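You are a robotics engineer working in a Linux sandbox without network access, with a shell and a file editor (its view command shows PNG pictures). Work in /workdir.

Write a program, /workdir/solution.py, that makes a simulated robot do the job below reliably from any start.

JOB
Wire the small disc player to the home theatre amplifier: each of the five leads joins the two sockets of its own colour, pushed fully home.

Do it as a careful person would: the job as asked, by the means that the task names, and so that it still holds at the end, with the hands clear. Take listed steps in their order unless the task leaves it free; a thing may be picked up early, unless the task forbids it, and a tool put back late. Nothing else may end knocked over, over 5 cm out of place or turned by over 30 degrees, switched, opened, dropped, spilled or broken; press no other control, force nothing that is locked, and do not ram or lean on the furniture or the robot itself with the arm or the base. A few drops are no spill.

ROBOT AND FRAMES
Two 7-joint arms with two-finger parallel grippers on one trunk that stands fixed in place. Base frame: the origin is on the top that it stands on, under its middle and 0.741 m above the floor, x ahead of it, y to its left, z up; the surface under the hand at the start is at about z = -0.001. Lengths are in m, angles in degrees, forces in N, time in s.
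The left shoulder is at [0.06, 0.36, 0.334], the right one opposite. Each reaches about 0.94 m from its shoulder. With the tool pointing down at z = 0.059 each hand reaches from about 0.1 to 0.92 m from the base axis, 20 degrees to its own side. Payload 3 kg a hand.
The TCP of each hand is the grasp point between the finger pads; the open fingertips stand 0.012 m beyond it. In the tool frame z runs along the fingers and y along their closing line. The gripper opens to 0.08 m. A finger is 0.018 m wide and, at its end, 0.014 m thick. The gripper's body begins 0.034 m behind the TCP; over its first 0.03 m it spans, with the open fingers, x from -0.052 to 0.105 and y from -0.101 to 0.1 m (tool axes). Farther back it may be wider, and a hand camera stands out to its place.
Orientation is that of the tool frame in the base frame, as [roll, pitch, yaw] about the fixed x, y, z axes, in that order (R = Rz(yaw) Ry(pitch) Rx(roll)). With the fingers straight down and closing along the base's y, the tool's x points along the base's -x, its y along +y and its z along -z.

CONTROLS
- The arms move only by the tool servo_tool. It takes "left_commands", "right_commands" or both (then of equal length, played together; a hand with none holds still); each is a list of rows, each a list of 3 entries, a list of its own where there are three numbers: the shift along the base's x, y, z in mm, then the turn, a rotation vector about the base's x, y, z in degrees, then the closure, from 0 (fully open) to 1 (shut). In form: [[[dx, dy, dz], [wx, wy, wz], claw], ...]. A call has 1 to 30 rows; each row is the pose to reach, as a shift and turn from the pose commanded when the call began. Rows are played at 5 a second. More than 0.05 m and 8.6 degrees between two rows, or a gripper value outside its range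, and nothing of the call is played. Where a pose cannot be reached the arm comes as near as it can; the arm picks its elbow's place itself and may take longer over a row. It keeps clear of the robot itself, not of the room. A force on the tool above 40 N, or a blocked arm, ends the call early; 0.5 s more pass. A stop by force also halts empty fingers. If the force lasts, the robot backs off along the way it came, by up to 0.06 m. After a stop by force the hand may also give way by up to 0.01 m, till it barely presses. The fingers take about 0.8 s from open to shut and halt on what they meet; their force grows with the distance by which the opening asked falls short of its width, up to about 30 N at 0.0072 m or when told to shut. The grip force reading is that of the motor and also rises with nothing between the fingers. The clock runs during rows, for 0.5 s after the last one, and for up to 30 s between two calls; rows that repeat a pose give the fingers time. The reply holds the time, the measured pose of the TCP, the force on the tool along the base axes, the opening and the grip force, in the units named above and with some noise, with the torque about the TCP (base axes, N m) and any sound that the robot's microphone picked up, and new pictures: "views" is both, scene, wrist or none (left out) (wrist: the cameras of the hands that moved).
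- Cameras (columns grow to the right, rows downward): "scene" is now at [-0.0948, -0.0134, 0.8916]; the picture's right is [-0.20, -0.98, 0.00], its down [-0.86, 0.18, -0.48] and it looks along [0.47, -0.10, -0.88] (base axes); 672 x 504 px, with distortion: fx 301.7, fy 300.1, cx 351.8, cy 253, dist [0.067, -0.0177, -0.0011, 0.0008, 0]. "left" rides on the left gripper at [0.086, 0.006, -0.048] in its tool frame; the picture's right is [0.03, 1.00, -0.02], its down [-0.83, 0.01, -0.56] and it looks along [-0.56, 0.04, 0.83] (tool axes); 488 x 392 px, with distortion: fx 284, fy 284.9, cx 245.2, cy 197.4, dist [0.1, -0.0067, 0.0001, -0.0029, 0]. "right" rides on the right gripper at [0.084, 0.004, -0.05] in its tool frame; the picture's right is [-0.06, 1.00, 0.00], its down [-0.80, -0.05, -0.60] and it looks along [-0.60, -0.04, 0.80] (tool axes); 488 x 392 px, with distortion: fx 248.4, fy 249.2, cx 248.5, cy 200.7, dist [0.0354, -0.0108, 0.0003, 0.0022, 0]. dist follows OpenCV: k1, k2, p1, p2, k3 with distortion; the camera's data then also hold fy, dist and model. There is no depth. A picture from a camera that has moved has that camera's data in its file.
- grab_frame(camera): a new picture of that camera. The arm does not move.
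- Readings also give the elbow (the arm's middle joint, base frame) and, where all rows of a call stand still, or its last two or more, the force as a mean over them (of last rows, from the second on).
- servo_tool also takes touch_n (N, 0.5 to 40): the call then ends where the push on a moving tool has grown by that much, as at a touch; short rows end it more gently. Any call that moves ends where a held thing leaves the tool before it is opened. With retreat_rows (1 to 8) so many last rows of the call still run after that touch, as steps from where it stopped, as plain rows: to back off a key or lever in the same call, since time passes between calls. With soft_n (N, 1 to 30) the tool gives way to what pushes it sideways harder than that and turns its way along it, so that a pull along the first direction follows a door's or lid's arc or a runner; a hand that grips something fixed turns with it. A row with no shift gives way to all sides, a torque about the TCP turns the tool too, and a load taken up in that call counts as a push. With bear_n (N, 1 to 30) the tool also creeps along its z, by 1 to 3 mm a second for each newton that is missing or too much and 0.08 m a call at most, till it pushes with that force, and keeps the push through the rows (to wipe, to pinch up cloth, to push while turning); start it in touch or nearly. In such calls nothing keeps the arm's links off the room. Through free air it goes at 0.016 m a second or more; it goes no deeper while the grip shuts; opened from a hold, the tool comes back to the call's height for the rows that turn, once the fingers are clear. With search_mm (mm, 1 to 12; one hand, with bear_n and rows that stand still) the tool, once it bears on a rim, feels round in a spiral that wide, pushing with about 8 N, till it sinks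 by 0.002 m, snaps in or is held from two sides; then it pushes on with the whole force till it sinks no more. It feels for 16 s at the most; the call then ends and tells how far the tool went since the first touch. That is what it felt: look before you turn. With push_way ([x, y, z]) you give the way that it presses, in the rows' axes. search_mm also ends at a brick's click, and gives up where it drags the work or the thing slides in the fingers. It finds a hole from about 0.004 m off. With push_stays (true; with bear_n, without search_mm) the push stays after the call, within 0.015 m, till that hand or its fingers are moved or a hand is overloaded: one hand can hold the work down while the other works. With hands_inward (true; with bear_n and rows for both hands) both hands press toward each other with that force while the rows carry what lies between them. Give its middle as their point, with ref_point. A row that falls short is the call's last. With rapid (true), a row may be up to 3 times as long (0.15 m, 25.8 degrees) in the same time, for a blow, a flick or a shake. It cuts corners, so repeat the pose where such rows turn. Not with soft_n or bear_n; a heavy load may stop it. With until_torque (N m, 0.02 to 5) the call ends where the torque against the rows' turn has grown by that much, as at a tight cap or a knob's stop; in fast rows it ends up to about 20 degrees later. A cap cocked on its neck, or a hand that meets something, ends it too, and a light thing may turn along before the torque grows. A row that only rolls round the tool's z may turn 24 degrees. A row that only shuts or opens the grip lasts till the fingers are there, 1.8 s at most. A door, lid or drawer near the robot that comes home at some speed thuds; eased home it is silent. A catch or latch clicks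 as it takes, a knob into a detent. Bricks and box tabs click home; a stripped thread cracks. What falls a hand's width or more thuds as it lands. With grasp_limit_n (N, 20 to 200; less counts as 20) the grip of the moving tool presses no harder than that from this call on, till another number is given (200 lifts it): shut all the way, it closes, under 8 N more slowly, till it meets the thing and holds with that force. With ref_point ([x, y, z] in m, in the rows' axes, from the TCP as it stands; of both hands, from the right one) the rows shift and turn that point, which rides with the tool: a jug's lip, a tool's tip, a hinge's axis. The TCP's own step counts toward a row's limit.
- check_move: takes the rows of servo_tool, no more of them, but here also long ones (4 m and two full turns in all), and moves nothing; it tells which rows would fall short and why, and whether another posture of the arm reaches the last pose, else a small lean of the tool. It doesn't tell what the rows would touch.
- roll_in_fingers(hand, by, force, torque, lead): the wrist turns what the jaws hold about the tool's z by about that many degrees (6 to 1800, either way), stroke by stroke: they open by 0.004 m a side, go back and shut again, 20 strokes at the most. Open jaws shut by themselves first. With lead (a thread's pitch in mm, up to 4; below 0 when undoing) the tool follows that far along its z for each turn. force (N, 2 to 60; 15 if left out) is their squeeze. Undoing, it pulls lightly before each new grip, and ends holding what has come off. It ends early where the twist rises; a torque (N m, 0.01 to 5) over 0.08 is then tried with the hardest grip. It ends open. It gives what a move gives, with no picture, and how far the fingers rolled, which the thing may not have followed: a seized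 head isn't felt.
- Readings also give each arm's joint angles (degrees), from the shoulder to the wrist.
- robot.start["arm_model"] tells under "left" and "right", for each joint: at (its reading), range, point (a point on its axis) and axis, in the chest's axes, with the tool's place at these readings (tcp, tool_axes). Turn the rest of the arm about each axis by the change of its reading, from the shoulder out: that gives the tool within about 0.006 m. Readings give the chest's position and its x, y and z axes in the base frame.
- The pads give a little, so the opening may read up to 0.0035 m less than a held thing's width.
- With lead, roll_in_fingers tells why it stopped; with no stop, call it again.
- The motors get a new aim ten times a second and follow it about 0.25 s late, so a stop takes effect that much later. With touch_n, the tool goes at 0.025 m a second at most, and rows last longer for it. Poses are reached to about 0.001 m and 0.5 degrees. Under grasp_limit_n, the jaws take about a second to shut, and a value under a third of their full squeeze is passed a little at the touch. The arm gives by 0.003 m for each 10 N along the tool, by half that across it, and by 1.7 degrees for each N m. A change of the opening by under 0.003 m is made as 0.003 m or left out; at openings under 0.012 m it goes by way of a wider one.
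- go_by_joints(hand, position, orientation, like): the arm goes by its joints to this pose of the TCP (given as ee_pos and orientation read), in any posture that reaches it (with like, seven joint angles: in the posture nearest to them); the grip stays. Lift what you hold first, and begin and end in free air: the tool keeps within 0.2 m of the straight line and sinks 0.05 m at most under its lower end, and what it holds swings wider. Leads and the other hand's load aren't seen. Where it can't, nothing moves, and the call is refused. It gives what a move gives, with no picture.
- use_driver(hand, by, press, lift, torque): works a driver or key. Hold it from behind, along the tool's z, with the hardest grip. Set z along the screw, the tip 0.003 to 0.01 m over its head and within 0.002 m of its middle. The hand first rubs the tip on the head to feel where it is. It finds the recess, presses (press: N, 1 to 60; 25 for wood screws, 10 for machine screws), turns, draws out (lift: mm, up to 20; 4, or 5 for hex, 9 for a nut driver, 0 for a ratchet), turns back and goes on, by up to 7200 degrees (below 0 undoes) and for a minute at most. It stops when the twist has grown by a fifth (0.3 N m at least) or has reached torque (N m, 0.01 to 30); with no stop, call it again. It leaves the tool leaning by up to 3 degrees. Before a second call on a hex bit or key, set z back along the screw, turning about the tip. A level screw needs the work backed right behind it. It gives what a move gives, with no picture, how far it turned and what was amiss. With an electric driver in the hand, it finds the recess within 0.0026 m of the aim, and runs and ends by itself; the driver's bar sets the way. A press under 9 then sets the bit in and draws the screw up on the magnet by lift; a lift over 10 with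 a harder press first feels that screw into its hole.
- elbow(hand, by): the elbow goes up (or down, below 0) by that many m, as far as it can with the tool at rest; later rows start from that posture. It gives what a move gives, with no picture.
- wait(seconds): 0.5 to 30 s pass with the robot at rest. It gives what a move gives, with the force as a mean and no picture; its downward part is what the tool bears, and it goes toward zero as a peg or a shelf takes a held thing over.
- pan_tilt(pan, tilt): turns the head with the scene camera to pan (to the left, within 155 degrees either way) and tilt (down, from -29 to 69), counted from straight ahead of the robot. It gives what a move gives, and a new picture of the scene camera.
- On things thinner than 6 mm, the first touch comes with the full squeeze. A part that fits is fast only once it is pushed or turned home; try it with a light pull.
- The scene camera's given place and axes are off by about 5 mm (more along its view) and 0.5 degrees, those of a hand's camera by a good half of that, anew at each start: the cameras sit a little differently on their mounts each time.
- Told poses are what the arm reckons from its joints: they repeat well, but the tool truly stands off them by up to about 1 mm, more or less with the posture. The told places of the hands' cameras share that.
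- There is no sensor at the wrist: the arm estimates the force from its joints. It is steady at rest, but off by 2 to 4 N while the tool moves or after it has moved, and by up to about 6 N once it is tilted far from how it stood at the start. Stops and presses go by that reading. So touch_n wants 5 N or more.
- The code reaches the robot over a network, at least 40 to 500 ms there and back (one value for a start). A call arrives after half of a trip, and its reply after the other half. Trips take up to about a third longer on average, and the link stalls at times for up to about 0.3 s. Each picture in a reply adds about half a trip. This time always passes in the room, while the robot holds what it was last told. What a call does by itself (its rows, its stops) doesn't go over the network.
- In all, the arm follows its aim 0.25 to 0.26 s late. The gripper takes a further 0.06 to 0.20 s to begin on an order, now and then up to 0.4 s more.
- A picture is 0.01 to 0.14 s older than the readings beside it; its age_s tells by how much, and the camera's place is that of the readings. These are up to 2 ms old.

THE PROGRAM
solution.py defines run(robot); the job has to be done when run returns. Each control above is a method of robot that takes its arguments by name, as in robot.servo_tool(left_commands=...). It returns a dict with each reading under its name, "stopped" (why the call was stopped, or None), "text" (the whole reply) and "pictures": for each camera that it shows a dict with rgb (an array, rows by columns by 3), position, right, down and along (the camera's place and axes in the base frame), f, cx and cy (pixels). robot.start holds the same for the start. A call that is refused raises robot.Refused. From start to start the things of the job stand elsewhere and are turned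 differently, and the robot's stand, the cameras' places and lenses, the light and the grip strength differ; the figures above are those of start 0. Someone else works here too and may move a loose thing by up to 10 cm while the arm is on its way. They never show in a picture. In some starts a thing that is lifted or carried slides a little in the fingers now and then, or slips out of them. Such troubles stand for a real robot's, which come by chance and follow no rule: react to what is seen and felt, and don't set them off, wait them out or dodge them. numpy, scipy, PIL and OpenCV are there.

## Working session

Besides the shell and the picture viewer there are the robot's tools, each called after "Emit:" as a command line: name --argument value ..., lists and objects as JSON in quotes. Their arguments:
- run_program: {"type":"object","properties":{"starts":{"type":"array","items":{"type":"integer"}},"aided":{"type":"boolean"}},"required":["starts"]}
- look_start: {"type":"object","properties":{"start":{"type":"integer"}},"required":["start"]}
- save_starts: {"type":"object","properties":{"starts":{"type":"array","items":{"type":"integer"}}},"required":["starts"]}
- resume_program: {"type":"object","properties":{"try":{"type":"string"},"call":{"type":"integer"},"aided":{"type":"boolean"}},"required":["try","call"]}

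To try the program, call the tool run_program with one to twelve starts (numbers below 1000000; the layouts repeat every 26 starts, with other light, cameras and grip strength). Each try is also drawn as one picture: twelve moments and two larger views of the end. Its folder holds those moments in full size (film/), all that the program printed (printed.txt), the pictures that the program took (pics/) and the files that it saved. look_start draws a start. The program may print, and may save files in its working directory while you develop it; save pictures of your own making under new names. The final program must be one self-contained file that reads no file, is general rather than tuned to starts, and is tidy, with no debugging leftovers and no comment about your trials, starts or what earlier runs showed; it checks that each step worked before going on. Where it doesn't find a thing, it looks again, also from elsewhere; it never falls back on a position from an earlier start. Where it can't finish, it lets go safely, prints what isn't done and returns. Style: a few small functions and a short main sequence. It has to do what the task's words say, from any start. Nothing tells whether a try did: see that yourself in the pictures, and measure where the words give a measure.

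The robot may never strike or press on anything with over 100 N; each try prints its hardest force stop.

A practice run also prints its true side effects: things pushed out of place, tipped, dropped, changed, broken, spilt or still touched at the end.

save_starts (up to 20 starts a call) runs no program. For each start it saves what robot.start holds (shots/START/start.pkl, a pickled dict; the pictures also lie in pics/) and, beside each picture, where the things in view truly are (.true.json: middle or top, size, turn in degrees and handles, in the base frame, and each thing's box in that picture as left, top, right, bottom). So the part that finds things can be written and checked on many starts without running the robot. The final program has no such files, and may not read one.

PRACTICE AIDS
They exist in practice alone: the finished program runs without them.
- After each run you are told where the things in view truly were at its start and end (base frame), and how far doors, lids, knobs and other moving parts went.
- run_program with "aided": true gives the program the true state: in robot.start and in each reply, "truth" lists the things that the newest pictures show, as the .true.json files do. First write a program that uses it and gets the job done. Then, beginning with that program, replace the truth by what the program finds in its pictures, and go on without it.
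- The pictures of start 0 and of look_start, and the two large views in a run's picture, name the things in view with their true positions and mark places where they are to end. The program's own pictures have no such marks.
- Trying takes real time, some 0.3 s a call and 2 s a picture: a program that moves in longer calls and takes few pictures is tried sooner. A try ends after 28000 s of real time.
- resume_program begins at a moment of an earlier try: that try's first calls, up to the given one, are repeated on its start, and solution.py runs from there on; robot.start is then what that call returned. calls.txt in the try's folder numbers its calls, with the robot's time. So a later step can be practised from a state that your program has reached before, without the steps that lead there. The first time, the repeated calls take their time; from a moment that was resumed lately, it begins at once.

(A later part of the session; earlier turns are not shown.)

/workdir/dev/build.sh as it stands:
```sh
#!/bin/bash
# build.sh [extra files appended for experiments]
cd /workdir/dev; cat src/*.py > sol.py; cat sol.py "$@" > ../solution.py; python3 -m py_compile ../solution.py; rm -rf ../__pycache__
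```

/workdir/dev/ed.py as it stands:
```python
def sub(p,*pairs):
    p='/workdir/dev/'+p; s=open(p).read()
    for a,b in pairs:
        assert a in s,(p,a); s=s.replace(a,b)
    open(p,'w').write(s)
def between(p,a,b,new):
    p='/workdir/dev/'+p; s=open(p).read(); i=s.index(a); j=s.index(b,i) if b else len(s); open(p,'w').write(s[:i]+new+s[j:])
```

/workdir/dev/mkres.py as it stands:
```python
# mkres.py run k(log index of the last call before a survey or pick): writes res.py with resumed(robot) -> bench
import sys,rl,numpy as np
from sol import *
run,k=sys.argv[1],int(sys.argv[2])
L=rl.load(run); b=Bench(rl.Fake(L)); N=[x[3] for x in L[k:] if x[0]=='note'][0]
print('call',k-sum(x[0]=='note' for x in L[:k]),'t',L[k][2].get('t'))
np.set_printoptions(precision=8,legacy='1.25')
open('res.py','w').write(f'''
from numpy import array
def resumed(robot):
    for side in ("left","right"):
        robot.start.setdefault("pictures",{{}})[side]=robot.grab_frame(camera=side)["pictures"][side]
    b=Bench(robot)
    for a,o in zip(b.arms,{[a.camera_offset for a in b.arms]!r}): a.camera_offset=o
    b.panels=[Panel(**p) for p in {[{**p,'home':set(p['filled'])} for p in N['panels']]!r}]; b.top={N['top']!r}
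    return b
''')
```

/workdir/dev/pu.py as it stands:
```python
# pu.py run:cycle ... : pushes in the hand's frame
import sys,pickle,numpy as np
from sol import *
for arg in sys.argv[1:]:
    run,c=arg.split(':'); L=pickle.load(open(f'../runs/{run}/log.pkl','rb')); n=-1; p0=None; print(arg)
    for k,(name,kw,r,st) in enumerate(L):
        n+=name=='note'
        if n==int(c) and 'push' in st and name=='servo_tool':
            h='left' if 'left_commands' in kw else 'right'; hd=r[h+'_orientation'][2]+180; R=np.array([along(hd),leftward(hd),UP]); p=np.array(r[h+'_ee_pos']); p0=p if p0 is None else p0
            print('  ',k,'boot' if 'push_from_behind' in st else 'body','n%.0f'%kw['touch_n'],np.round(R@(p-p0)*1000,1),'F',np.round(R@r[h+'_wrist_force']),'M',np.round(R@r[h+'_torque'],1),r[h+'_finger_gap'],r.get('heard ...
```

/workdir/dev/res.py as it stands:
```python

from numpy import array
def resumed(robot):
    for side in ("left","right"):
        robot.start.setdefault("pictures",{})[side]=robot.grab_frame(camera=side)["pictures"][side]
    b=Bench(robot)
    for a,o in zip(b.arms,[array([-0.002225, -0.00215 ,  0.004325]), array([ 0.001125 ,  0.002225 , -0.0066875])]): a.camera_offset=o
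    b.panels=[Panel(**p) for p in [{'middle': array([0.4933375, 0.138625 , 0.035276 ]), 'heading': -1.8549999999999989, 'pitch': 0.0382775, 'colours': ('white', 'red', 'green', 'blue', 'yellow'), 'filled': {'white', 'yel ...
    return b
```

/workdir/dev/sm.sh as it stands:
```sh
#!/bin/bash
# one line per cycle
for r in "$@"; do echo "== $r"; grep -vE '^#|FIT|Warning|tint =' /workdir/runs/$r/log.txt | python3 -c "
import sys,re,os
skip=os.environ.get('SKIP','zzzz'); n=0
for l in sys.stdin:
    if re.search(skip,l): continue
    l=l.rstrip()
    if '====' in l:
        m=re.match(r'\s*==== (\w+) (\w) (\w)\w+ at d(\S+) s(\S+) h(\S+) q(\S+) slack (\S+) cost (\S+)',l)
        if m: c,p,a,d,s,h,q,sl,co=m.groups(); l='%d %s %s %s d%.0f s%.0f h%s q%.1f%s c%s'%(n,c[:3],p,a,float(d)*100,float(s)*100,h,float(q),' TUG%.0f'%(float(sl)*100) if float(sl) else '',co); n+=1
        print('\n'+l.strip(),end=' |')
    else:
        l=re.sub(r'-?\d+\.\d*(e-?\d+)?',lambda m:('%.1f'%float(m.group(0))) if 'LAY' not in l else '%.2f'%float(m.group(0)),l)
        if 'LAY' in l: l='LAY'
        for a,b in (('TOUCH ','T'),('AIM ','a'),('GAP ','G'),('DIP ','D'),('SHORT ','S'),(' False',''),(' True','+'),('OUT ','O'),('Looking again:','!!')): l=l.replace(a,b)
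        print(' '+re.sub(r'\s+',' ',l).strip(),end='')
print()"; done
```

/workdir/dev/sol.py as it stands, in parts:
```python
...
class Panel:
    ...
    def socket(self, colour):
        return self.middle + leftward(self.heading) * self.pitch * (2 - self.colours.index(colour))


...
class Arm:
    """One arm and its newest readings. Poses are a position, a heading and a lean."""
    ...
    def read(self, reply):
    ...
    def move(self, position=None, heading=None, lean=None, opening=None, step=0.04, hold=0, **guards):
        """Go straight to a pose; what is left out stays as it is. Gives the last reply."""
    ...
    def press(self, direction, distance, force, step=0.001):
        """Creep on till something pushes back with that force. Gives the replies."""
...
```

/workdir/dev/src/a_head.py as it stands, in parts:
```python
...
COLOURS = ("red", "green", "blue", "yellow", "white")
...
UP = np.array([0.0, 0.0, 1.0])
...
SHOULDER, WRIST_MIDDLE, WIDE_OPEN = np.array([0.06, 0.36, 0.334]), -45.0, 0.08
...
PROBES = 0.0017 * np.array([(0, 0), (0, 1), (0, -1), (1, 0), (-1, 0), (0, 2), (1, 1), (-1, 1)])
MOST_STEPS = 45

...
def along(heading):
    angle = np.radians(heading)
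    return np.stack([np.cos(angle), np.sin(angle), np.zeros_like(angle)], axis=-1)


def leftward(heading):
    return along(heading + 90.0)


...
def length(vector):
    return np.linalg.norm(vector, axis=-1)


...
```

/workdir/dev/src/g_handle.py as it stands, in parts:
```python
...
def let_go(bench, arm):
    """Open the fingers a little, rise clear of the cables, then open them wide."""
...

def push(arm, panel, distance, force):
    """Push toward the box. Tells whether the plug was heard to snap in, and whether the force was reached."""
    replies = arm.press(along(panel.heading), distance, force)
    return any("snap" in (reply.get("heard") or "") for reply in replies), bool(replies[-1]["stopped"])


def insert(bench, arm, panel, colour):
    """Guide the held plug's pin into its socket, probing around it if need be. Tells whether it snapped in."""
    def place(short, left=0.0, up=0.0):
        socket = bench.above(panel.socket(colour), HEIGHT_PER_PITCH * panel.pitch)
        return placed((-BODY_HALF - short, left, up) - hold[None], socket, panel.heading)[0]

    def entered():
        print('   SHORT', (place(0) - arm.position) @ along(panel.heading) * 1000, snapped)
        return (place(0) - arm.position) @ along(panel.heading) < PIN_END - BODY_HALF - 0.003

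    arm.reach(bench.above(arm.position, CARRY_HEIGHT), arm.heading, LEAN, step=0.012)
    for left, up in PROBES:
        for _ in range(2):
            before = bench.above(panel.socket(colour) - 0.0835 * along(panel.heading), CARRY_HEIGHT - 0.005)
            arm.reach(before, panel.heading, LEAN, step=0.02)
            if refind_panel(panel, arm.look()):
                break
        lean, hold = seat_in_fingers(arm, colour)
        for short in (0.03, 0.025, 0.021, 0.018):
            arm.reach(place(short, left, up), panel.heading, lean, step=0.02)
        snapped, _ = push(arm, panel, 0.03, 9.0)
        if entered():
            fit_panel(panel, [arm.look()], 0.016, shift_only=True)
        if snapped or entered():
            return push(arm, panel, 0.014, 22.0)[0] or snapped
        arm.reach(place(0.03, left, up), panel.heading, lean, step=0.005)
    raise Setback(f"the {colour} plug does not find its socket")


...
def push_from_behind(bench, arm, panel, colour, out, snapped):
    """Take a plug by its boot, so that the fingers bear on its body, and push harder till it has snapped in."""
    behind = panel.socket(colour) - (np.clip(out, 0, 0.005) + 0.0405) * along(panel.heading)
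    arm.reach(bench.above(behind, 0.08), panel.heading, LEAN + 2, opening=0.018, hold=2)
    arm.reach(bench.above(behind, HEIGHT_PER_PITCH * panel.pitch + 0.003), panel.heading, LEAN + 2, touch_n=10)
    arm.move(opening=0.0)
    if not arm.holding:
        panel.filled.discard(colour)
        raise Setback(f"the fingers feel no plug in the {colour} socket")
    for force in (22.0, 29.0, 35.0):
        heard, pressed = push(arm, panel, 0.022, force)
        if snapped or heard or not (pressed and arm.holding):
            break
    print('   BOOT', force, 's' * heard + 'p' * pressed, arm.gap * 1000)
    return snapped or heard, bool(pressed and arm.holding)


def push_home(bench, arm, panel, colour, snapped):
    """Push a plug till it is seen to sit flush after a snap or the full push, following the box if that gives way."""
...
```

```bash
cd /workdir/dev && cat src/b_panel.py src/e_bench.py
```

```text
# ---------------------------------------------------------------- socket panels

@dataclass
class Panel:
    """The row of five sockets on a box: its middle socket and the heading into the box."""
    middle: np.ndarray
    heading: float
    pitch: float = SOCKET_PITCH
    colours: tuple = ()
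    filled: set = field(default_factory=set)
    home: set = field(default_factory=set)

    def socket(self, colour):
        return self.middle + leftward(self.heading) * self.pitch * (2 - self.colours.index(colour))


def spot_panels(view):
    """The rows of five coloured spots on black in a view from afar, the left one first."""
    cell = 0.003
    x, y = np.meshgrid(np.arange(0.1, 0.9, cell), np.arange(-0.7, 0.7, cell))
    ground = np.stack([x, y, np.full_like(x, SOCKET_HEIGHT - 0.004)], axis=-1)
    level = np.log(np.nan_to_num(view.brightness(ground), nan=255.0) + 10)
    spots = level - ndimage.grey_opening(level, size=13)
    peaks = (spots == ndimage.maximum_filter(spots, size=7)) & (spots > 0.2)
    candidates = ground[peaks][np.argsort(-spots[peaks])[:150]]
    row = lattice([0], np.linspace(2.5, -2.5, 11), [0])

    def score(poses):
        rgb = view.colour(placed(row * poses[:, 4, None, None], poses[:, :3], poses[:, 3]))
        light, tint = np.log(rgb.max(axis=-1) + 10), tints(rgb[:, 1::2])[..., :4]
        rise = light[:, 1::2] - np.maximum(light[:, :-1:2], light[:, 2::2])
        variety = np.minimum(tint.max(axis=1) - np.median(tint, axis=1), 0.5).mean(axis=1)
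        return np.nan_to_num(np.minimum(rise, 0.6).mean(axis=1) + rise.min(axis=1) / 2 + variety)

    headings = np.arange(-75.0, 76.0, 3.0)
    poses = np.array([(*point, heading, SOCKET_PITCH) for point in candidates for heading in headings])
    panels = []
    while len(poses) and len(panels) < 2:
        pose, quality = climb(score, poses, [0.002, 0.002, 0, 1.5, 0.001], 3)
        if quality < 0.6:
            break
        panels.append(Panel(pose[:3], pose[3]))
        poses = poses[length(poses[:, :3] - pose[:3]) > 0.2]
    return sorted(panels, key=lambda panel: -panel.middle @ leftward(panels[0].heading))


def disc_scores(view, panel, poses, reach):
    """For each pose (middle, heading, pitch), how well each of the five discs shows; a plug hides the lower rim."""
    rim = np.tile(arc(0, 340, 18), (5, 1))
    centres = np.repeat(lattice([0], np.arange(2, -3, -1), [0]), 18, axis=0)
    edge = (centres + DISC_PER_PITCH * rim) * poses[:, 4, None, None]
    inner, outer = (view.colour(placed(edge + out * rim, poses[:, :3], poses[:, 3])).reshape(-1, 5, 18, 3)
                    for out in (-reach, reach))
    edges = contrast(inner.max(axis=-1), outer.max(axis=-1))
    scores = edges.mean(axis=2)
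    for k, colour in enumerate(panel.colours):
        shown = slice(10 if colour in panel.filled else 18)
        coloured = (hue(inner[:, k, shown]) == COLOURS.index(colour)).mean(axis=1)
        scores[:, k] = edges[:, k, shown].mean(axis=1) * np.minimum(3 * coloured, 1)
    return scores


def fit_panel(panel, views, doubt, shift_only=False):
    """Move a panel to where it shows, within `doubt` of its last place. Tells whether enough discs show."""
    def refine(guesses, reach, halvings):
        steps = np.array([1, 1, 0, 0, 0] if shift_only else [1, 1, 1, 700, 0.2 * (len(views) > 1)]) * reach / 2
        return climb(lambda poses: sum(disc_scores(view, panel, poses, reach).mean(axis=1) for view in views),
                     guesses, steps, halvings)

    last, span = np.array([*panel.middle, panel.heading, panel.pitch]), np.arange(-doubt, doubt + 1e-6, 0.004)
    turn = 0 if shift_only else 4 * np.ceil(60 * doubt)
    rough = [refine(last + lattice(span, span, [0], [by], [0]), 0.003, 1)[0] for by in np.arange(-turn, turn + 1, 4)]
    fits = [refine(guess, 0.0015, 2) for guess in [last, *rough]]
    pose, _ = refine(max(fits, key=lambda fit: fit[1])[0], 0.0006, 4)
    shows = np.sum(disc_scores(views[0], panel, pose[None], 0.0015) > 0.25) >= (2 if shift_only else 3)
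    if shows:
        panel.middle, panel.heading, panel.pitch = pose[:3], pose[3], pose[4]
    return shows


def socket_colours(panel, views):
    """The colours of the sockets from left to right."""
    ring = lattice([0], [-0.005, 0.005], [-0.005, 0.005])
    centres = placed(lattice([0], np.arange(2, -3, -1) * panel.pitch, [0]), panel.middle, panel.heading)
    tint = tints(np.nanmedian([view.colour(placed(ring, centres, panel.heading)) for view in views], axis=(0, 2)))
    return tuple(COLOURS[k] for k in linear_sum_assignment(np.nan_to_num(tint), maximize=True)[1])


# ---------------------------------------------------------------- the boxes

class Bench:
    """The two arms, and what is known of the two boxes and the top they stand on."""

    def __init__(self, robot):
        self.robot = robot
        self.arms = [Arm(robot, "left"), Arm(robot, "right")]
        self.panels, self.top = [], 0.0
        self.plugs, self.cables = [], {}
        self.tried = {colour: [] for colour in COLOURS}

    @property
    def heading(self):
        return np.mean([panel.heading for panel in self.panels])

    def point(self, ahead, left, up):
        """A place counted from the top, midway between the two rows of sockets."""
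        middle = np.mean([panel.middle for panel in self.panels], axis=0) * (1, 1, 0)
        return middle + ahead * along(self.heading) + left * leftward(self.heading) + (self.top + up) * UP

    def above(self, point, height):
        return np.array([point[0], point[1], self.top + height])

    def open_panels(self, colour):
        return [panel for panel in self.panels if colour not in panel.filled]

    def undone(self):
        return [colour for colour in COLOURS if sum(colour in panel.home for panel in self.panels) < 2]

    def left_of_middle(self, points):
        return (points - self.point(0, 0, 0)) @ leftward(self.heading)

    def take_arm(self, arm):
        for other in self.arms:
            if other is not arm:
                other.park(self.point(0, 0.2 * other.sign, 0))
        return arm


def find_boxes(bench):
    """Spot both rows of sockets with the head camera, turning the head if they do not show."""
    bench.panels = spot_panels(View(bench.robot.start["pictures"]["scene"]))
    for pan, tilt in ((0, 60), (-25, 55), (25, 55), (0, 45)):
        if len(bench.panels) == 2:
            return
        for arm in bench.arms:
            arm.swing(np.array([0.42, 0.42 * arm.sign, 0.36]), 0.0, 0.0)
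        bench.panels = spot_panels(View(bench.robot.pan_tilt(pan=pan, tilt=tilt)["pictures"]["scene"]))
    if len(bench.panels) < 2:
        raise Setback("the two rows of sockets were not found")


def measure_boxes(bench):
    """Look at each row of sockets from two sides: its place, its spacing and its colours."""
    arm = bench.take_arm(min(bench.arms, key=lambda arm: max(
        arm.strain(panel.middle - 0.085 * along(panel.heading), panel.heading) for panel in bench.panels)))
    for panel in bench.panels:
        views = []
        for side in (0.035, -0.035):
            place = panel.middle - 0.085 * along(panel.heading) + side * leftward(panel.heading)
            arm.swing(bench.above(place, TRAVEL_HEIGHT), panel.heading, LEAN)
            views.append(arm.look())
        if not fit_panel(panel, views, 0.055):
            raise Setback("a row of sockets does not show from near by")
        panel.colours = socket_colours(panel, views)
    bench.top = np.mean([panel.middle[2] - HEIGHT_PER_PITCH * panel.pitch for panel in bench.panels])


def raise_hands(bench, ahead=-0.11, aside=0.16, lean=-25.0):
    """Each hand goes to look down on its own half of the bench."""
    for arm in sorted(bench.arms, key=lambda arm: arm.parked):
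        arm.swing(bench.point(ahead, aside * arm.sign, 0.26), bench.heading, lean)


def chart_of(bench, view, centre, half_size):
    """What a view shows of the top, without the boxes and the plugs in them."""
    for panel in bench.panels:
        view.blank(placed(lattice([0, BOX_DEPTH], [-BOX_HALF_WIDTH, BOX_HALF_WIDTH], [-SOCKET_HEIGHT, 0.03]),
                          panel.middle, panel.heading))
        for colour in panel.filled:
            view.blank(placed(lattice([-0.028, 0], *[[-0.008, 0.008]] * 2), panel.socket(colour), panel.heading))
    return Chart(view, bench.above(centre, AXIS_HEIGHT), half_size)


def cable_points(bench, charts):
    """Where each cable runs, by the camera that is nearest; close to a socket it hangs in the air."""
    parts = {colour: [] for colour in COLOURS}
    for chart in charts:
        for colour, points in chart.cables().items():
            points = points[chart.remoteness(points) < np.min([c.remoteness(points) for c in charts], axis=0) + 0.02]
            for panel in bench.panels:
                if colour in panel.filled:
                    rise = np.interp(length(points - panel.socket(colour)), [0.06, 0.17], [SOCKET_HEIGHT - AXIS_HEIGHT, 0])
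                    rays = chart.view.origin - points
                    points = points + rays * (rise / rays[:, 2])[:, None]
            parts[colour].append(points)
    return {colour: np.vstack(parts[colour]) for colour in COLOURS}


def far_end(bench, panel, colour):
    """The loose end of a lead that is plugged into this panel, as found by following its cable."""
    boot = panel.socket(colour) + (BOOT_END - BODY_HALF) * along(panel.heading)
    start = bench.above(min(bench.cables[colour], key=lambda point: length((point - boot)[:2]), default=boot), AXIS_HEIGHT)
    course = follow(bench.cables[colour], start, panel.heading + 180, CABLE_LENGTH - 0.06)[::-1]
    heading, hidden = heading_of(course[0] - course[2]), CABLE_LENGTH - 0.02 - 0.01 * len(course)
    return Plug(colour, course[0] - BOOT_END * along(heading), heading, 0.0, course[:max(len(course) - 17, 2)], hidden)


def survey(bench):
    """Find the boxes, the cables and the loose plugs; from further places too if the next plug is missing."""
    begun = [(panel, colour) for panel in bench.panels for colour in sorted(panel.filled) if bench.open_panels(colour)]
    charts = []
    for ahead, aside, lean in ((-0.11, 0.16, -25.0), (-0.16, 0.16, -42.0), (-0.08, 0.24, -20.0)):
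        raise_hands(bench, ahead, aside, lean)
        for arm, panel in zip(bench.arms, bench.panels):
            view = arm.look()
            if len(charts) < 2 and not fit_panel(panel, [view], 0.012):
                fit_panel(panel, [view], 0.11)
            charts.append(chart_of(bench, view, bench.point(-0.17, aside * arm.sign, 0), 0.3))
        bench.plugs = [plug for colour in COLOURS if bench.open_panels(colour) for plug in distinct(
            [plug for chart in charts for plug in chart.plugs(colour)], len(bench.open_panels(colour)))]
        seen = {plug.colour for plug in bench.plugs}
        if (seen or not bench.undone()) and all(colour in seen for _, colour in begun):
            break
    bench.cables = cable_points(bench, charts)
    for plug in bench.plugs:
        boot = plug.middle + BOOT_END * along(plug.heading)
        plug.cable = follow(bench.cables[plug.colour], boot, plug.heading + 180, 0.25)
    bench.plugs += [far_end(bench, panel, colour) for panel, colour in begun]
```

```bash
cd /workdir/dev && cat > x7.py <<'EOF'
def bare(robot, side):
    a=Arm.__new__(Arm); a.robot=robot; a.side=side; a.sign=1 if side=='left' else -1; a.shoulder=SHOULDER*(1,a.sign,1); a.opening=0; a.parked=False
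    a.read(robot.start); return a
def run(robot):
    side=min(('left','right'),key=lambda s:robot.start[s+'_ee_pos'][2])
    a=bare(robot,side); p0=a.position; h=a.heading; R=np.array([along(h),leftward(h),UP])
    def show(tag,r): print(tag,np.round(R@(a.position-p0)*1000,1),'F',np.round(R@a.force),'M',np.round(R@r[side+'_torque'],1),a.gap,r.get('heard') or '',(r['stopped'] or '')[8:17])
    def rows(P,**k):
        r=a.read(robot.servo_tool(**{side+'_commands':[[list(map(float,np.array(p)@R)),[0,0,0],1] for p in P]},**k)); return r
    show('in',rows([(i*0.75,0,0) for i in range(1,9)]+[(6,0,0)]*2,touch_n=30))
    for d in [(0,0,1),(0,0,1),(0,0,1),(0,0,1),(0,2,0),(0,-2,0),(0,-2,0),(0,2,0),(1,0,0),(1,0,0)]:
        show(str(d),rows([d]*3))
EOF
./build.sh x7.py && echo ok
```

```text
ok
```

Emit:
resume_program --try "024_start13" --call 118

```text
start 13: the program ran to its end; ended at 196 s after 11 calls; force stops 0; side effects: set yellow lead a is still touched; picture: runs/025_start13/film.png
truly, at the start (base frame, m): green signal lead middle [0.214, 0.159, -0.004]; green signal plug middle [0.302, 0.26, -0.001], turned 139.0 degrees; green signal plug middle [0.333, 0.191, -0.001], turned 154.0 degrees; white signal lead middle [0.266, 0.097, -0.004]; white signal plug middle [0.374, 0.158, -0.001], turned 106.0 degrees; white signal plug middle [0.409, 0.084, -0.001], turned 85.0 degrees; yellow signal lead middle [0.3, -0.046, -0.004]; yellow signal plug middle [0.384, 0.001, 0.0], turned 83.0 degrees; yellow signal plug middle [0.425, 0.025, -0.001], turned 140.0 degrees; red signal lead middle [0.337, -0.146, -0.003]; red signal plug middle [0.461, -0.066, -0.001], turned 114.0 degrees; red signal plug middle [0.458, -0.152, -0.001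], turned 113.0 degrees; blue signal lead middle [0.322, -0.229, -0.003]; blue signal plug middle [0.456, -0.216, -0.001], turned 133.0 degrees; blue signal plug middle [0.418, -0.223, 0.0], turned 119.0 degrees; small disc player middle [0.535, 0.174, 0.028], turned -78.0 degrees
truly, at the end (base frame, m): green signal lead middle [0.214, 0.159, -0.004]; green signal plug middle [0.302, 0.26, -0.001], turned 139.0 degrees; green signal plug middle [0.333, 0.191, -0.001], turned 154.0 degrees; white signal lead middle [0.266, 0.097, -0.004]; white signal plug middle [0.374, 0.158, -0.001], turned 106.0 degrees; white signal plug middle [0.409, 0.084, -0.001], turned 85.0 degrees; yellow signal lead middle [0.361, -0.057, 0.012]; yellow signal plug middle [0.454, 0.075, 0.034], turned 103.0 degrees; yellow signal plug middle [0.496, -0.14, 0.034], turned 101.0 degrees; red signal lead middle [0.337, -0.146, -0.003]; red signal plug middle [0.461, -0.066, -0.001], turned 114.0 degrees; red signal plug middle [0.458, -0.152, -0.001], turned 113.0 degrees; blue signal lead middle [0.323, -0.228, -0.003]; blue signal plug middle [0.459, -0.22, -0.001], turned 129.0 degrees; blue signal plug middle [0.421, -0.224, 0.0], turned 117.0 degrees; small disc player middle [0.54, 0.175, 0.028], turned -76.0 degrees
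in [ 0.   0.2 -0.3] F [-16.  -3.   4.] M [ 0.  -0.1  0.1] 0.0058  
(0, 0, 1) [ 0.   0.2 -0.3] F [-15.  -2.   1.] M [-0.  -0.1  0.1] 0.0058  
(0, 0, 1) [ 0.1  0.5 -0.3] F [-15.  -1.  -1.] M [ 0.1 -0.2  0.1] 0.0058  
(0, 0, 1) [0.1 0.2 0.5] F [-14.   0.  -2.] M [ 0.  -0.2  0.1] 0.0058  
(0, 0, 1) [0.  0.5 1.4] F [-13.   0.  -3.] M [ 0.  -0.1  0. ] 0.0058  
(0, 2, 0) [0.5 1.4 2.1] F [-13.  -3.  -1.] M [ 0.2 -0.1 -0. ] 0.0058  
(0, -2, 0) [0.5 1.1 2.2] F [-12.  -1.  -1.] M [0.2 0.  0. ] 0.0058  
(0, -2, 0) [ 0.4 -0.5  2.8] F [-10.   1.  -1.] M [0.1 0.  0.1] 0.0058  
(0, 2, 0) [0.5 0.4 2.5] F [-12.  -2.   1.] M [ 0.1 -0.   0. ] 0.0058  
(1, 0, 0) [0.6 0.7 2.7] F [-14.  -3.  -1.] M [ 0.2 -0.   0. ] 0.0058  
(1, 0, 0) [0.7 0.8 2.2] F [-18.  -2.   1.] M [ 0.2 -0.1  0. ] 0.0058
```

```bash
cd /workdir/dev && python3 - <<'EOF'
s=open('x7.py').read()
i=s.index("    show('in'")
s=s[:i]+'''    print(p0)
    show('in',rows([(i*1,0,0) for i in range(1,11)]+[(10,0,0)]*2))
    for d in [(0,0,1.5),(0,0,1.5),(0,0,1.5),(0,0,1.5),(0,3,0),(0,-3,0),(0,-3,0),(0,3,0),(0,0,-3),(1,0,0),(1,0,0)]:
        show(str(d),rows([d]*3))
'''
open('x7.py','w').write(s)
EOF
./build.sh x7.py && echo ok
```

```text
ok
```

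Emit:
resume_program --try "024_start13" --call 118

```text
start 13: the program ran to its end; ended at 198 s after 12 calls; force stops 0; side effects: set yellow lead a is still touched; picture: runs/026_start13/film.png
truly, at the start (base frame, m): green signal lead middle [0.214, 0.159, -0.004]; green signal plug middle [0.302, 0.26, -0.001], turned 139.0 degrees; green signal plug middle [0.333, 0.191, -0.001], turned 154.0 degrees; white signal lead middle [0.266, 0.097, -0.004]; white signal plug middle [0.374, 0.158, -0.001], turned 106.0 degrees; white signal plug middle [0.409, 0.084, -0.001], turned 85.0 degrees; yellow signal lead middle [0.3, -0.046, -0.004]; yellow signal plug middle [0.384, 0.001, 0.0], turned 83.0 degrees; yellow signal plug middle [0.425, 0.025, -0.001], turned 140.0 degrees; red signal lead middle [0.337, -0.146, -0.003]; red signal plug middle [0.461, -0.066, -0.001], turned 114.0 degrees; red signal plug middle [0.458, -0.152, -0.001], turned 113.0 degrees; blue signal lead middle [0.322, -0.229, -0.003]; blue signal plug middle [0.456, -0.216, -0.001], turned 133.0 degrees; blue signal plug middle [0.418, -0.223, 0.0], turned 119.0 degrees; small disc player middle [0.535, 0.174, 0.028], turned -78.0 degrees
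truly, at the end (base frame, m): green signal lead middle [0.214, 0.159, -0.004]; green signal plug middle [0.302, 0.26, -0.001], turned 139.0 degrees; green signal plug middle [0.333, 0.191, -0.001], turned 154.0 degrees; white signal lead middle [0.266, 0.097, -0.004]; white signal plug middle [0.374, 0.158, -0.001], turned 106.0 degrees; white signal plug middle [0.409, 0.084, -0.001], turned 85.0 degrees; yellow signal lead middle [0.361, -0.056, 0.011]; yellow signal plug middle [0.454, 0.075, 0.034], turned 104.0 degrees; red signal lead middle [0.337, -0.146, -0.003]; blue signal lead middle [0.323, -0.228, -0.003]; blue signal plug middle [0.459, -0.22, -0.001], turned 129.0 degrees; blue signal plug middle [0.421, -0.224, 0.0], turned 117.0 degrees; small disc player middle [0.54, 0.175, 0.028], turned -76.0 degrees; home theatre amplifier middle [0.597, -0.12, 0.042], turned -79.0 degrees
[0.4243 0.0674 0.0369]
in [1.6 0.3 0.1] F [-21.  -5.   5.] M [ 0.1 -0.1 -0.1] 0.0058  
(0, 0, 1.5) [1.7 0.4 0.2] F [-21.  -4.   1.] M [ 0.1 -0.1 -0. ] 0.0058  
(0, 0, 1.5) [1.9 0.7 0.4] F [-18.  -2.  -2.] M [ 0.1 -0.  -0. ] 0.0058  
(0, 0, 1.5) [2.2 0.6 1.1] F [-18.  -1.  -2.] M [ 0.1  0.1 -0.1] 0.0058  
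(0, 0, 1.5) [2.5 0.3 3.8] F [-14.  -1.   0.] M [-0.   0.3 -0.1] 0.0058  
(0, 3, 0) [3.  2.  3.6] F [-16.  -5.   1.] M [-0.   0.1 -0.2] 0.0058  
(0, -3, 0) [3.  0.8 4.2] F [-14.  -1.   0.] M [ 0.   0.1 -0.1] 0.0058  
(0, -3, 0) [ 3.  -0.5  4.2] F [-13.   3.  -2.] M [0.2 0.3 0.1] 0.0058  
(0, 3, 0) [3.1 0.4 4.1] F [-14.  -2.  -0.] M [ 0.1  0.3 -0.1] 0.0058  
(0, 0, -3) [3.6 0.2 1.5] F [-15.  -2.   1.] M [ 0.2  0.2 -0. ] 0.0058  
(1, 0, 0) [3.5 0.1 1.5] F [-15.  -2.   0.] M [0.2 0.2 0. ] 0.0058  
(1, 0, 0) [3.9 0.3 1.3] F [-16.  -2.   0.] M [ 0.3  0.3 -0. ] 0.0058
```

```bash
cd /workdir/dev && python3 - <<'EOF'
s=open('x7.py').read()
i=s.index("    print(p0)")
s=s[:i]+'''    print(p0)
    show('in',rows([(i*1,0,0) for i in range(1,12)]+[(11,0,0)]*2))
    for d in [(0,0,2),(0,0,2),(0,0,2),(0,0,2),(1,0,0),(0,4,0),(0,-4,0),(0,-4,0),(0,4,0),(0,0,-4),(1,0,0),(1,0,0)]:
        r=rows([d]*3); show(str(d),r)
        if r.get('heard'): break
'''
open('x7.py','w').write(s)
EOF
./build.sh x7.py && echo ok
```

```text
ok
```

Emit:
resume_program --try "024_start13" --call 120

```text
start 13: the program ran to its end; ended at 195 s after 4 calls; force stops 0; side effects: set yellow lead a is still touched; picture: runs/027_start13/film.png
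truly, at the start (base frame, m): green signal lead middle [0.214, 0.159, -0.004]; green signal plug middle [0.302, 0.26, -0.001], turned 139.0 degrees; green signal plug middle [0.333, 0.191, -0.001], turned 154.0 degrees; white signal lead middle [0.266, 0.097, -0.004]; white signal plug middle [0.374, 0.158, -0.001], turned 106.0 degrees; white signal plug middle [0.409, 0.084, -0.001], turned 85.0 degrees; yellow signal lead middle [0.3, -0.046, -0.004]; yellow signal plug middle [0.384, 0.001, 0.0], turned 83.0 degrees; yellow signal plug middle [0.425, 0.025, -0.001], turned 140.0 degrees; red signal lead middle [0.337, -0.146, -0.003]; red signal plug middle [0.461, -0.066, -0.001], turned 114.0 degrees; red signal plug middle [0.458, -0.152, -0.001], turned 113.0 degrees; blue signal lead middle [0.322, -0.229, -0.003]; blue signal plug middle [0.456, -0.216, -0.001], turned 133.0 degrees; blue signal plug middle [0.418, -0.223, 0.0], turned 119.0 degrees; small disc player middle [0.535, 0.174, 0.028], turned -78.0 degrees
truly, at the end (base frame, m): green signal lead middle [0.214, 0.159, -0.004]; green signal plug middle [0.302, 0.26, -0.001], turned 139.0 degrees; green signal plug middle [0.333, 0.191, -0.001], turned 154.0 degrees; white signal lead middle [0.266, 0.097, -0.004]; white signal plug middle [0.374, 0.158, -0.001], turned 106.0 degrees; white signal plug middle [0.409, 0.084, -0.001], turned 85.0 degrees; yellow signal lead middle [0.362, -0.056, 0.012]; yellow signal plug middle [0.457, 0.078, 0.034], turned 104.0 degrees; red signal lead middle [0.337, -0.146, -0.003]; blue signal lead middle [0.323, -0.228, -0.003]; blue signal plug middle [0.459, -0.22, -0.001], turned 129.0 degrees; blue signal plug middle [0.421, -0.224, 0.0], turned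 117.0 degrees; small disc player middle [0.541, 0.177, 0.028], turned -77.0 degrees; home theatre amplifier middle [0.597, -0.12, 0.042], turned -79.0 degrees
[0.4275 0.0681 0.0371]
in [0.1 0.2 0. ] F [-31. -10.  11.] M [-0.   0.4  0. ] 0.0058  
(0, 0, 2) [0.9 3.3 0.4] F [-24.  -2.   3.] M [0.2 0.5 0.1] 0.0058  
(0, 0, 2) [1.  3.2 0.4] F [-22.  -2.  -2.] M [0.3 0.5 0.1] 0.0058  
(0, 0, 2) [4.1 2.6 2.2] F [-15.   1.  -4.] M [0.2 0.5 0.1] 0.0058 snap
```

```bash
cd /workdir/dev && cat ed.py && python3 - <<'EOF'
import re
p='src/g_handle.py'; s=open(p).read()
i=s.index('def push(arm'); j=s.index('def insert(')
s=s[:i]+'''def heard_snap(*replies):
    return any("snap" in (reply.get("heard") or "") for reply in replies)


def push(arm, panel, distance, force):
    """Push toward the box in short steps, yielding to side loads, which would wedge the pin, and then rock the plug.

    Tells whether it was heard to snap in, and whether it bore the whole push without that.
    """
    way, start, rocks, snapped = along(panel.heading), arm.position, list(PROBES), False
    for _ in range(24):
        missing, side_load = force + arm.force @ way, arm.force - (arm.force @ way) * way
        left, up = rocks.pop(0) if missing < 6 else (0.0, 0.0)
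        shift = GIVE * (side_load + min(missing, 12.0) * way) + left * leftward(panel.heading) + up * UP
        snapped = heard_snap(arm.move(arm.position + shift, hold=2))
        if snapped or not rocks or (arm.position - start) @ way > distance:
            break
    return heard_snap(arm.move(arm.position + GIVE * arm.force)) or snapped, not rocks


'''+s[j:]
s=s.replace('''        snapped, _ = push(arm, panel, 0.03, 9.0)
''','''        snapped = heard_snap(*arm.press(along(panel.heading), 0.03, 9.0))
''')
s=s.replace('''            return push(arm, panel, 0.014, 22.0)[0] or snapped
''','''            return snapped or push(arm, panel, 0.012, 22.0)[0]
''')
i=s.index('    for force in (22.0, 29.0, 35.0):'); j=s.index("    return snapped or heard, bool(pressed")
s=s[:i]+'''    heard, pressed = push(arm, panel, 0.02, 31.0)
    print('   BOOT', 's' * heard + 'p' * pressed, arm.gap * 1000)
'''+s[j:]
open(p,'w').write(s)
p='src/a_head.py'; s=open(p).read()
s=s.replace("MOST_STEPS = 45","GIVE = 0.0003  # how far the arm yields for each newton\nMOST_STEPS = 45")
open(p,'w').write(s)
s=open('mkres.py').read()
s=s.replace("N=[x[3] for x in L[k:] if x[0]=='note'][0]","N=[x[3] for x in L[:k] if x[0]=='note'][-1] if sys.argv[3:] else [x[3] for x in L[k:] if x[0]=='note'][0]")
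open('mkres.py','w').write(s)
s=open('pu.py').read()
s=s.replace("'n%.0f'%kw['touch_n']","'n%.0f'%kw.get('touch_n',0)")
open('pu.py','w').write(s)
EOF
cat > x8.py <<'EOF'
def run(robot):
    b=resumed(robot); a=min(b.arms,key=lambda a:a.position[2]); a.opening=0
    for o in b.arms: o.parked=o is not a
    panel,colour=min(((p,c) for p in b.panels for c in COLOURS),key=lambda pc:length(pc[0].socket(pc[1])-a.position))
    s=push(a,panel,0.012,22.0); print('   BODY',s); let_go(b,a); push_home(b,a,panel,colour,s[0])
EOF
python3 mkres.py 024_start13 109 prev && ./build.sh res.py x8.py dbg2.py dbg.py
```

```text
def sub(p,*pairs):
    p='/workdir/dev/'+p; s=open(p).read()
    for a,b in pairs:
        assert a in s,(p,a); s=s.replace(a,b)
    open(p,'w').write(s)
def between(p,a,b,new):
    p='/workdir/dev/'+p; s=open(p).read(); i=s.index(a); j=s.index(b,i) if b else len(s); open(p,'w').write(s[:i]+new+s[j:])
call 106 t None
```

Emit:
resume_program --try "024_start13" --call 106

```text
start 13: the program ran to its end; ended at 184 s after 21 calls; force stops 0; side effects: none; picture: runs/028_start13/film.png
truly, at the start (base frame, m): green signal lead middle [0.214, 0.159, -0.004]; green signal plug middle [0.302, 0.26, -0.001], turned 139.0 degrees; green signal plug middle [0.333, 0.191, -0.001], turned 154.0 degrees; white signal lead middle [0.266, 0.097, -0.004]; white signal plug middle [0.374, 0.158, -0.001], turned 106.0 degrees; white signal plug middle [0.409, 0.084, -0.001], turned 85.0 degrees; yellow signal lead middle [0.3, -0.046, -0.004]; yellow signal plug middle [0.384, 0.001, 0.0], turned 83.0 degrees; yellow signal plug middle [0.425, 0.025, -0.001], turned 140.0 degrees; red signal lead middle [0.337, -0.146, -0.003]; red signal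 plug middle [0.461, -0.066, -0.001], turned 114.0 degrees; red signal plug middle [0.458, -0.152, -0.001], turned 113.0 degrees; blue signal lead middle [0.322, -0.229, -0.003]; blue signal plug middle [0.456, -0.216, -0.001], turned 133.0 degrees; blue signal plug middle [0.418, -0.223, 0.0], turned 119.0 degrees; small disc player middle [0.535, 0.174, 0.028], turned -78.0 degrees
truly, at the end (base frame, m): green signal lead middle [0.214, 0.159, -0.004]; green signal plug middle [0.302, 0.26, -0.001], turned 139.0 degrees; green signal plug middle [0.333, 0.191, -0.001], turned 154.0 degrees; white signal lead middle [0.266, 0.097, -0.004]; white signal plug middle [0.374, 0.158, -0.001], turned 106.0 degrees; white signal plug middle [0.409, 0.084, -0.001], turned 85.0 degrees; yellow signal lead middle [0.362, -0.056, 0.012]; yellow signal plug middle [0.458, 0.075, 0.034], turned 103.0 degrees; yellow signal plug middle [0.496, -0.14, 0.034], turned 101.0 degrees; red signal lead middle [0.337, -0.146, -0.003]; red signal plug middle [0.461, -0.066, -0.001], turned 114.0 degrees; red signal plug middle [0.458, -0.152, -0.001], turned 113.0 degrees; blue signal lead middle [0.323, -0.228, -0.003]; blue signal plug middle [0.459, -0.22, -0.001], turned 129.0 degrees; blue signal plug middle [0.421, -0.224, 0.0], turned 117.0 degrees; small disc player middle [0.539, 0.174, 0.028], turned -76.0 degrees
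```

```bash
cd /workdir/dev && python3 pu.py 028_start13:-1; python3 mkres.py 024_start22 301 prev && ./build.sh res.py x8.py dbg2.py dbg.py
```

```text
028_start13:-1
   3 body n0 [0. 0. 0.] F [-10.  -3.   1.] M [ 0.1 -0.2  0.2] 0.0102   
   4 body n0 [ 1.3 -0.4 -0.4] F [-14.  -2.   2.] M [-0.2 -0.1  0.1] 0.0102   
   5 body n0 [ 5.  -1.6 -0.8] F [-10.  -2.   0.] M [-0.1  0.3  0. ] 0.0102   
   6 body n0 [ 8.2 -2.7 -1.2] F [-9. -2. -1.] M [-0.2  0.4  0. ] 0.0102   
   7 body n0 [ 8.2 -2.6 -1.2] F [-19.  -4.   1.] M [-0.2  0.4 -0.1] 0.0102   
   8 body n0 [ 8.5 -2.8 -1.2] F [-20.  -1.   0.] M [-0.2  0.3 -0.1] 0.0102   
   9 body n0 [ 8.9 -2.8 -0.8] F [-20.   1.  -3.] M [-0.1  0.4 -0. ] 0.0102   
   10 body n0 [ 9.1 -2.8 -0.8] F [-23.  -1.   3.] M [-0.1  0.3 -0. ] 0.0102   
   11 body n0 [ 9.2 -2.7 -0.8] F [-22.  -3.   2.] M [-0.1  0.3 -0.1] 0.0102   
   12 body n0 [ 9.2 -3.  -0.7] F [-19.   3.  -0.] M [-0.1  0.4  0. ] 0.0102   
   13 body n0 [11.2 -3.1  0.8] F [-15.   3.  -7.] M [-0.1  0.4  0.1] 0.0102   
   14 body n0 [13.5 -3.   0.8] F [-17.   0.  -1.] M [-0.2  0.2  0.1] 0.0102 snap  
   15 body n0 [13.5 -3.1  0.7] F [-3.  2. -4.] M [-0.2  0.2  0.2] 0.0102   
call 295 t None
```

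```bash
cd /workdir/dev && python3 - <<'EOF'
from ed import *
sub('src/g_handle.py',("list(PROBES), False","list(1.4 * PROBES), False"),
("""        shift = GIVE * (side_load + min(missing, 12.0) * way) + left * leftward(panel.heading) + up * UP
        snapped = heard_snap(arm.move(arm.position + shift, hold=2))
""","""        goal = np.array([*arm.position[:2], start[2] + up]) + left * leftward(panel.heading)
        snapped = heard_snap(arm.move(goal + GIVE * (side_load + min(missing, 12.0) * way), hold=2))
"""))
EOF
./build.sh res.py x8.py dbg2.py dbg.py
```

```text
(no output)
```

Emit:
resume_program --try "024_start22" --call 295

```text
start 22: the program ran to its end; ended at 526 s after 38 calls; force stops 0; side effects: none; picture: runs/029_start22/film.png
truly, at the start (base frame, m): green signal lead middle [0.211, 0.122, 0.001]; green signal plug middle [0.291, 0.15, 0.003], turned 58.0 degrees; green signal plug middle [0.366, 0.061, 0.003], turned 79.0 degrees; white signal lead middle [0.28, 0.044, 0.0]; white signal plug middle [0.403, 0.092, 0.003], turned 98.0 degrees; white signal plug middle [0.412, 0.035, 0.003], turned 98.0 degrees; yellow signal lead middle [0.297, -0.109, 0.0]; yellow signal plug middle [0.391, -0.02, 0.003], turned 129.0 degrees; yellow signal plug middle [0.415, -0.055, 0.003], turned 109.0 degrees; red signal lead middle [0.271, -0.258, 0.0]; red signal plug middle [0.372, -0.164, 0.003], turned 151.0 degrees; red signal plug middle [0.345, -0.181, 0.004], turned 158.0 degrees; blue signal lead middle [0.329, -0.326, 0.0]; blue signal plug middle [0.457, -0.232, 0.003], turned 140.0 degrees; blue signal plug middle [0.417, -0.314, 0.003], turned 139.0 degrees; small disc player middle [0.556, 0.112, 0.031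], turned -85.0 degrees
truly, at the end (base frame, m): green signal lead middle [0.222, 0.099, 0.001]; green signal plug middle [0.313, 0.159, 0.003], turned 77.0 degrees; green signal plug middle [0.373, 0.032, 0.004], turned 73.0 degrees; white signal lead middle [0.378, 0.007, 0.015]; white signal plug middle [0.458, 0.181, 0.037], turned 93.0 degrees; white signal plug middle [0.474, -0.155, 0.037], turned 95.0 degrees; yellow signal lead middle [0.377, -0.084, 0.018]; yellow signal plug middle [0.466, 0.03, 0.037], turned -87.0 degrees; yellow signal plug middle [0.476, -0.192, 0.037], turned -87.0 degrees; red signal lead middle [0.271, -0.258, 0.0]; red signal plug middle [0.372, -0.164, 0.003], turned 151.0 degrees; red signal plug middle [0.345, -0.181, 0.004], turned 158.0 degrees; blue signal lead middle [0.329, -0.326, 0.0]; blue signal plug middle [0.457, -0.232, 0.003], turned 140.0 degrees; blue signal plug middle [0.417, -0.314, 0.003], turned 139.0 degrees; home theatre amplifier middle [0.577, -0.186, 0.045], turned -87.0 degrees
```

```bash
cd /workdir/dev && python3 pu.py 029_start22:-1; ./sm.sh 029_start22; python3 mkres.py 024_start16 298 prev && ./build.sh res.py x8.py dbg2.py dbg.py
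```

```text
029_start22:-1
   3 body n0 [0. 0. 0.] F [-7.  0. -0.] M [ 0.1 -0.  -0. ] 0.0096   
   4 body n0 [ 1.4 -0.1  0.2] F [-11.   2.   0.] M [ 0.2 -0.   0. ] 0.0096   
   5 body n0 [2.2 0.  0.1] F [-15.   3.   1.] M [ 0.1 -0.   0. ] 0.0096   
   6 body n0 [2.7 0.1 0.2] F [-17.   2.  -1.] M [ 0.1  0.1 -0. ] 0.0096   
   7 body n0 [3.4 0.1 0.1] F [-20.   1.   0.] M [ 0.1  0.  -0. ] 0.0096   
   8 body n0 [4.2 0.7 0.8] F [-18.  -0.  -5.] M [ 0.1  0.1 -0. ] 0.0096   
   9 body n0 [4.4 0.6 0.4] F [-21.   3.   4.] M [ 0.2 -0.1  0.1] 0.0096   
   10 body n0 [4.4 1.1 0.5] F [-18.  -6.  -0.] M [ 0.1  0.  -0.2] 0.0096   
   11 body n0 [6.4 0.7 0.2] F [-20.   6.   5.] M [0.2 0.1 0. ] 0.0096   
   12 body n0 [11.1  3.9  0.9] F [-13.   1.  -8.] M [0.3 0.1 0.1] 0.01 snap  
   13 body n0 [11.1  3.9  0.7] F [-5. -1. -5.] M [0.3 0.  0.1] 0.01   
   23 boot n0 [-11.6   5.   -5.1] F [-7.  1.  1.] M [0.3 0.  0.1] 0.0056   
   24 boot n0 [-11.4   4.5  -5.5] F [-13.   1.   1.] M [0.2 0.  0.1] 0.0056   
   25 boot n0 [-11.3   4.1  -5.3] F [-20.   1.   0.] M [0.3 0.1 0.1] 0.0056   
   26 boot n0 [-7.9  5.2 -5.2] F [-20.   4.   0.] M [ 0.2 -0.2  0.1] 0.0056   
   27 boot n0 [-3.2  7.7 -5.1] F [-20.   6.   0.] M [ 0.1 -0.2  0.1] 0.0056   
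   28 boot n0 [-3.2  7.8 -5.2] F [-25.   4.   2.] M [ 0.2 -0.3  0.1] 0.0056   
   29 boot n0 [ 2.5 10.5 -5.1] F [-19.   5.  -0.] M [ 0.2 -0.1  0.1] 0.0056   
   30 boot n0 [ 5.1 12.4 -4.9] F [-19.   5.  -0.] M [0.2 0.  0. ] 0.0056   
   31 boot n0 [ 8.6 14.  -5. ] F [-20.   6.  -2.] M [ 0.  -0.2  0. ] 0.0056   
   32 boot n0 [ 8.7 14.1 -5. ] F [-8. -3. -4.] M [ 0.  -0.2 -0.1] 0.0056   
== 029_start22
 BODY (True,) O2.0 q161 BOOT 5.6 O0.3 q159
call 290 t None
```

```bash
cd /workdir/dev && python3 - <<'EOF'
from ed import *
between('src/g_handle.py','def heard_snap','def insert(','''def heard_snap(replies):
    return any("snap" in (reply.get("heard") or "") for reply in replies)


def push(arm, panel, distance, force):
    """Push toward the box in short steps, yielding to side loads, which would wedge the pin, and rock the plug.

    Tells whether it was heard to snap in, and whether it bore the whole push.
    """
    way, start, rocks, replies = along(panel.heading), arm.position, list(1.4 * PROBES), []
    while rocks and len(replies) < 24 and not heard_snap(replies[:-1]) and (arm.position - start) @ way < distance:
        missing, side_load = force + arm.force @ way, arm.force - (arm.force @ way) * way
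        left, up = rocks.pop(0) if missing < 6 and not heard_snap(replies) else (0.0, 0.0)
        goal = np.array([*arm.position[:2], start[2] + up]) + left * leftward(panel.heading)
        replies.append(arm.move(goal + GIVE * (side_load + min(1.3 * missing, 13.0) * way), hold=2))
    return heard_snap([*replies, arm.move(arm.position + GIVE * arm.force)]), not rocks


''')
sub('src/g_handle.py',("heard_snap(*arm.press(","heard_snap(arm.press("),
("    heard, pressed = push(arm, panel, 0.02, 31.0)\n","    heard, pressed = push(arm, panel, 0.008, 24.0) if snapped else push(arm, panel, 0.02, 31.0)\n"),
("    return snapped or heard, bool(pressed and arm.holding)","    return snapped or heard, (snapped or heard or pressed) and arm.holding"),
("return snapped or push(arm, panel, 0.012, 22.0)[0]","return snapped or push(arm, panel, 0.014, 22.0)[0]"))
EOF
sed -i 's/0.012,22.0/0.014,22.0/' x8.py; ./build.sh res.py x8.py dbg2.py dbg.py
```

```text
(no output)
```

Emit:
resume_program --try "024_start16" --call 290

```text
start 16: the program ran to its end; ended at 518 s after 62 calls; force stops 0; side effects: none; picture: runs/030_start16/film.png
truly, at the start (base frame, m): green signal lead middle [0.22, 0.195, -0.005]; green signal plug middle [0.353, 0.183, -0.002], turned 53.0 degrees; green signal plug middle [0.322, 0.122, -0.002], turned 97.0 degrees; white signal lead middle [0.239, 0.022, -0.005]; white signal plug middle [0.368, 0.094, -0.002], turned 115.0 degrees; white signal plug middle [0.362, -0.013, -0.002], turned 95.0 degrees; yellow signal lead middle [0.265, -0.124, -0.005]; yellow signal plug middle [0.392, -0.131, -0.002], turned 104.0 degrees; yellow signal plug middle [0.388, -0.154, -0.002], turned 91.0 degrees; red signal lead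 middle [0.326, -0.195, -0.005]; red signal plug middle [0.458, -0.165, -0.002], turned 82.0 degrees; red signal plug middle [0.451, -0.223, -0.002], turned 82.0 degrees; blue signal lead middle [0.298, -0.313, -0.005]; blue signal plug middle [0.427, -0.283, -0.002], turned 102.0 degrees; blue signal plug middle [0.421, -0.38, -0.002], turned 71.0 degrees; small disc player middle [0.529, 0.112, 0.026], turned -95.0 degrees
truly, at the end (base frame, m): green signal lead middle [0.423, -0.084, 0.011]; green signal plug middle [0.478, 0.1, 0.033], turned 100.0 degrees; green signal plug middle [0.535, -0.236, 0.033], turned 100.0 degrees; white signal lead middle [0.409, -0.01, 0.01]; white signal plug middle [0.464, 0.174, 0.033], turned 100.0 degrees; white signal plug middle [0.521, -0.162, 0.033], turned 100.0 degrees; yellow signal lead middle [0.327, -0.036, 0.005]; yellow signal plug middle [0.491, 0.026, 0.033], turned 100.0 degrees; yellow signal plug middle [0.388, -0.155, -0.002], turned 90.0 degrees; red signal lead middle [0.326, -0.196, -0.005]; red signal plug middle [0.458, -0.165, -0.002], turned 83.0 degrees; red signal plug middle [0.451, -0.223, -0.002], turned 82.0 degrees; blue signal lead middle [0.3, -0.317, -0.005]; blue signal plug middle [0.428, -0.285, -0.002], turned 114.0 degrees; blue signal plug middle [0.421, -0.38, -0.002], turned 71.0 degrees; small disc player middle [0.577, 0.118, 0.026], turned -80.0 degrees
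```

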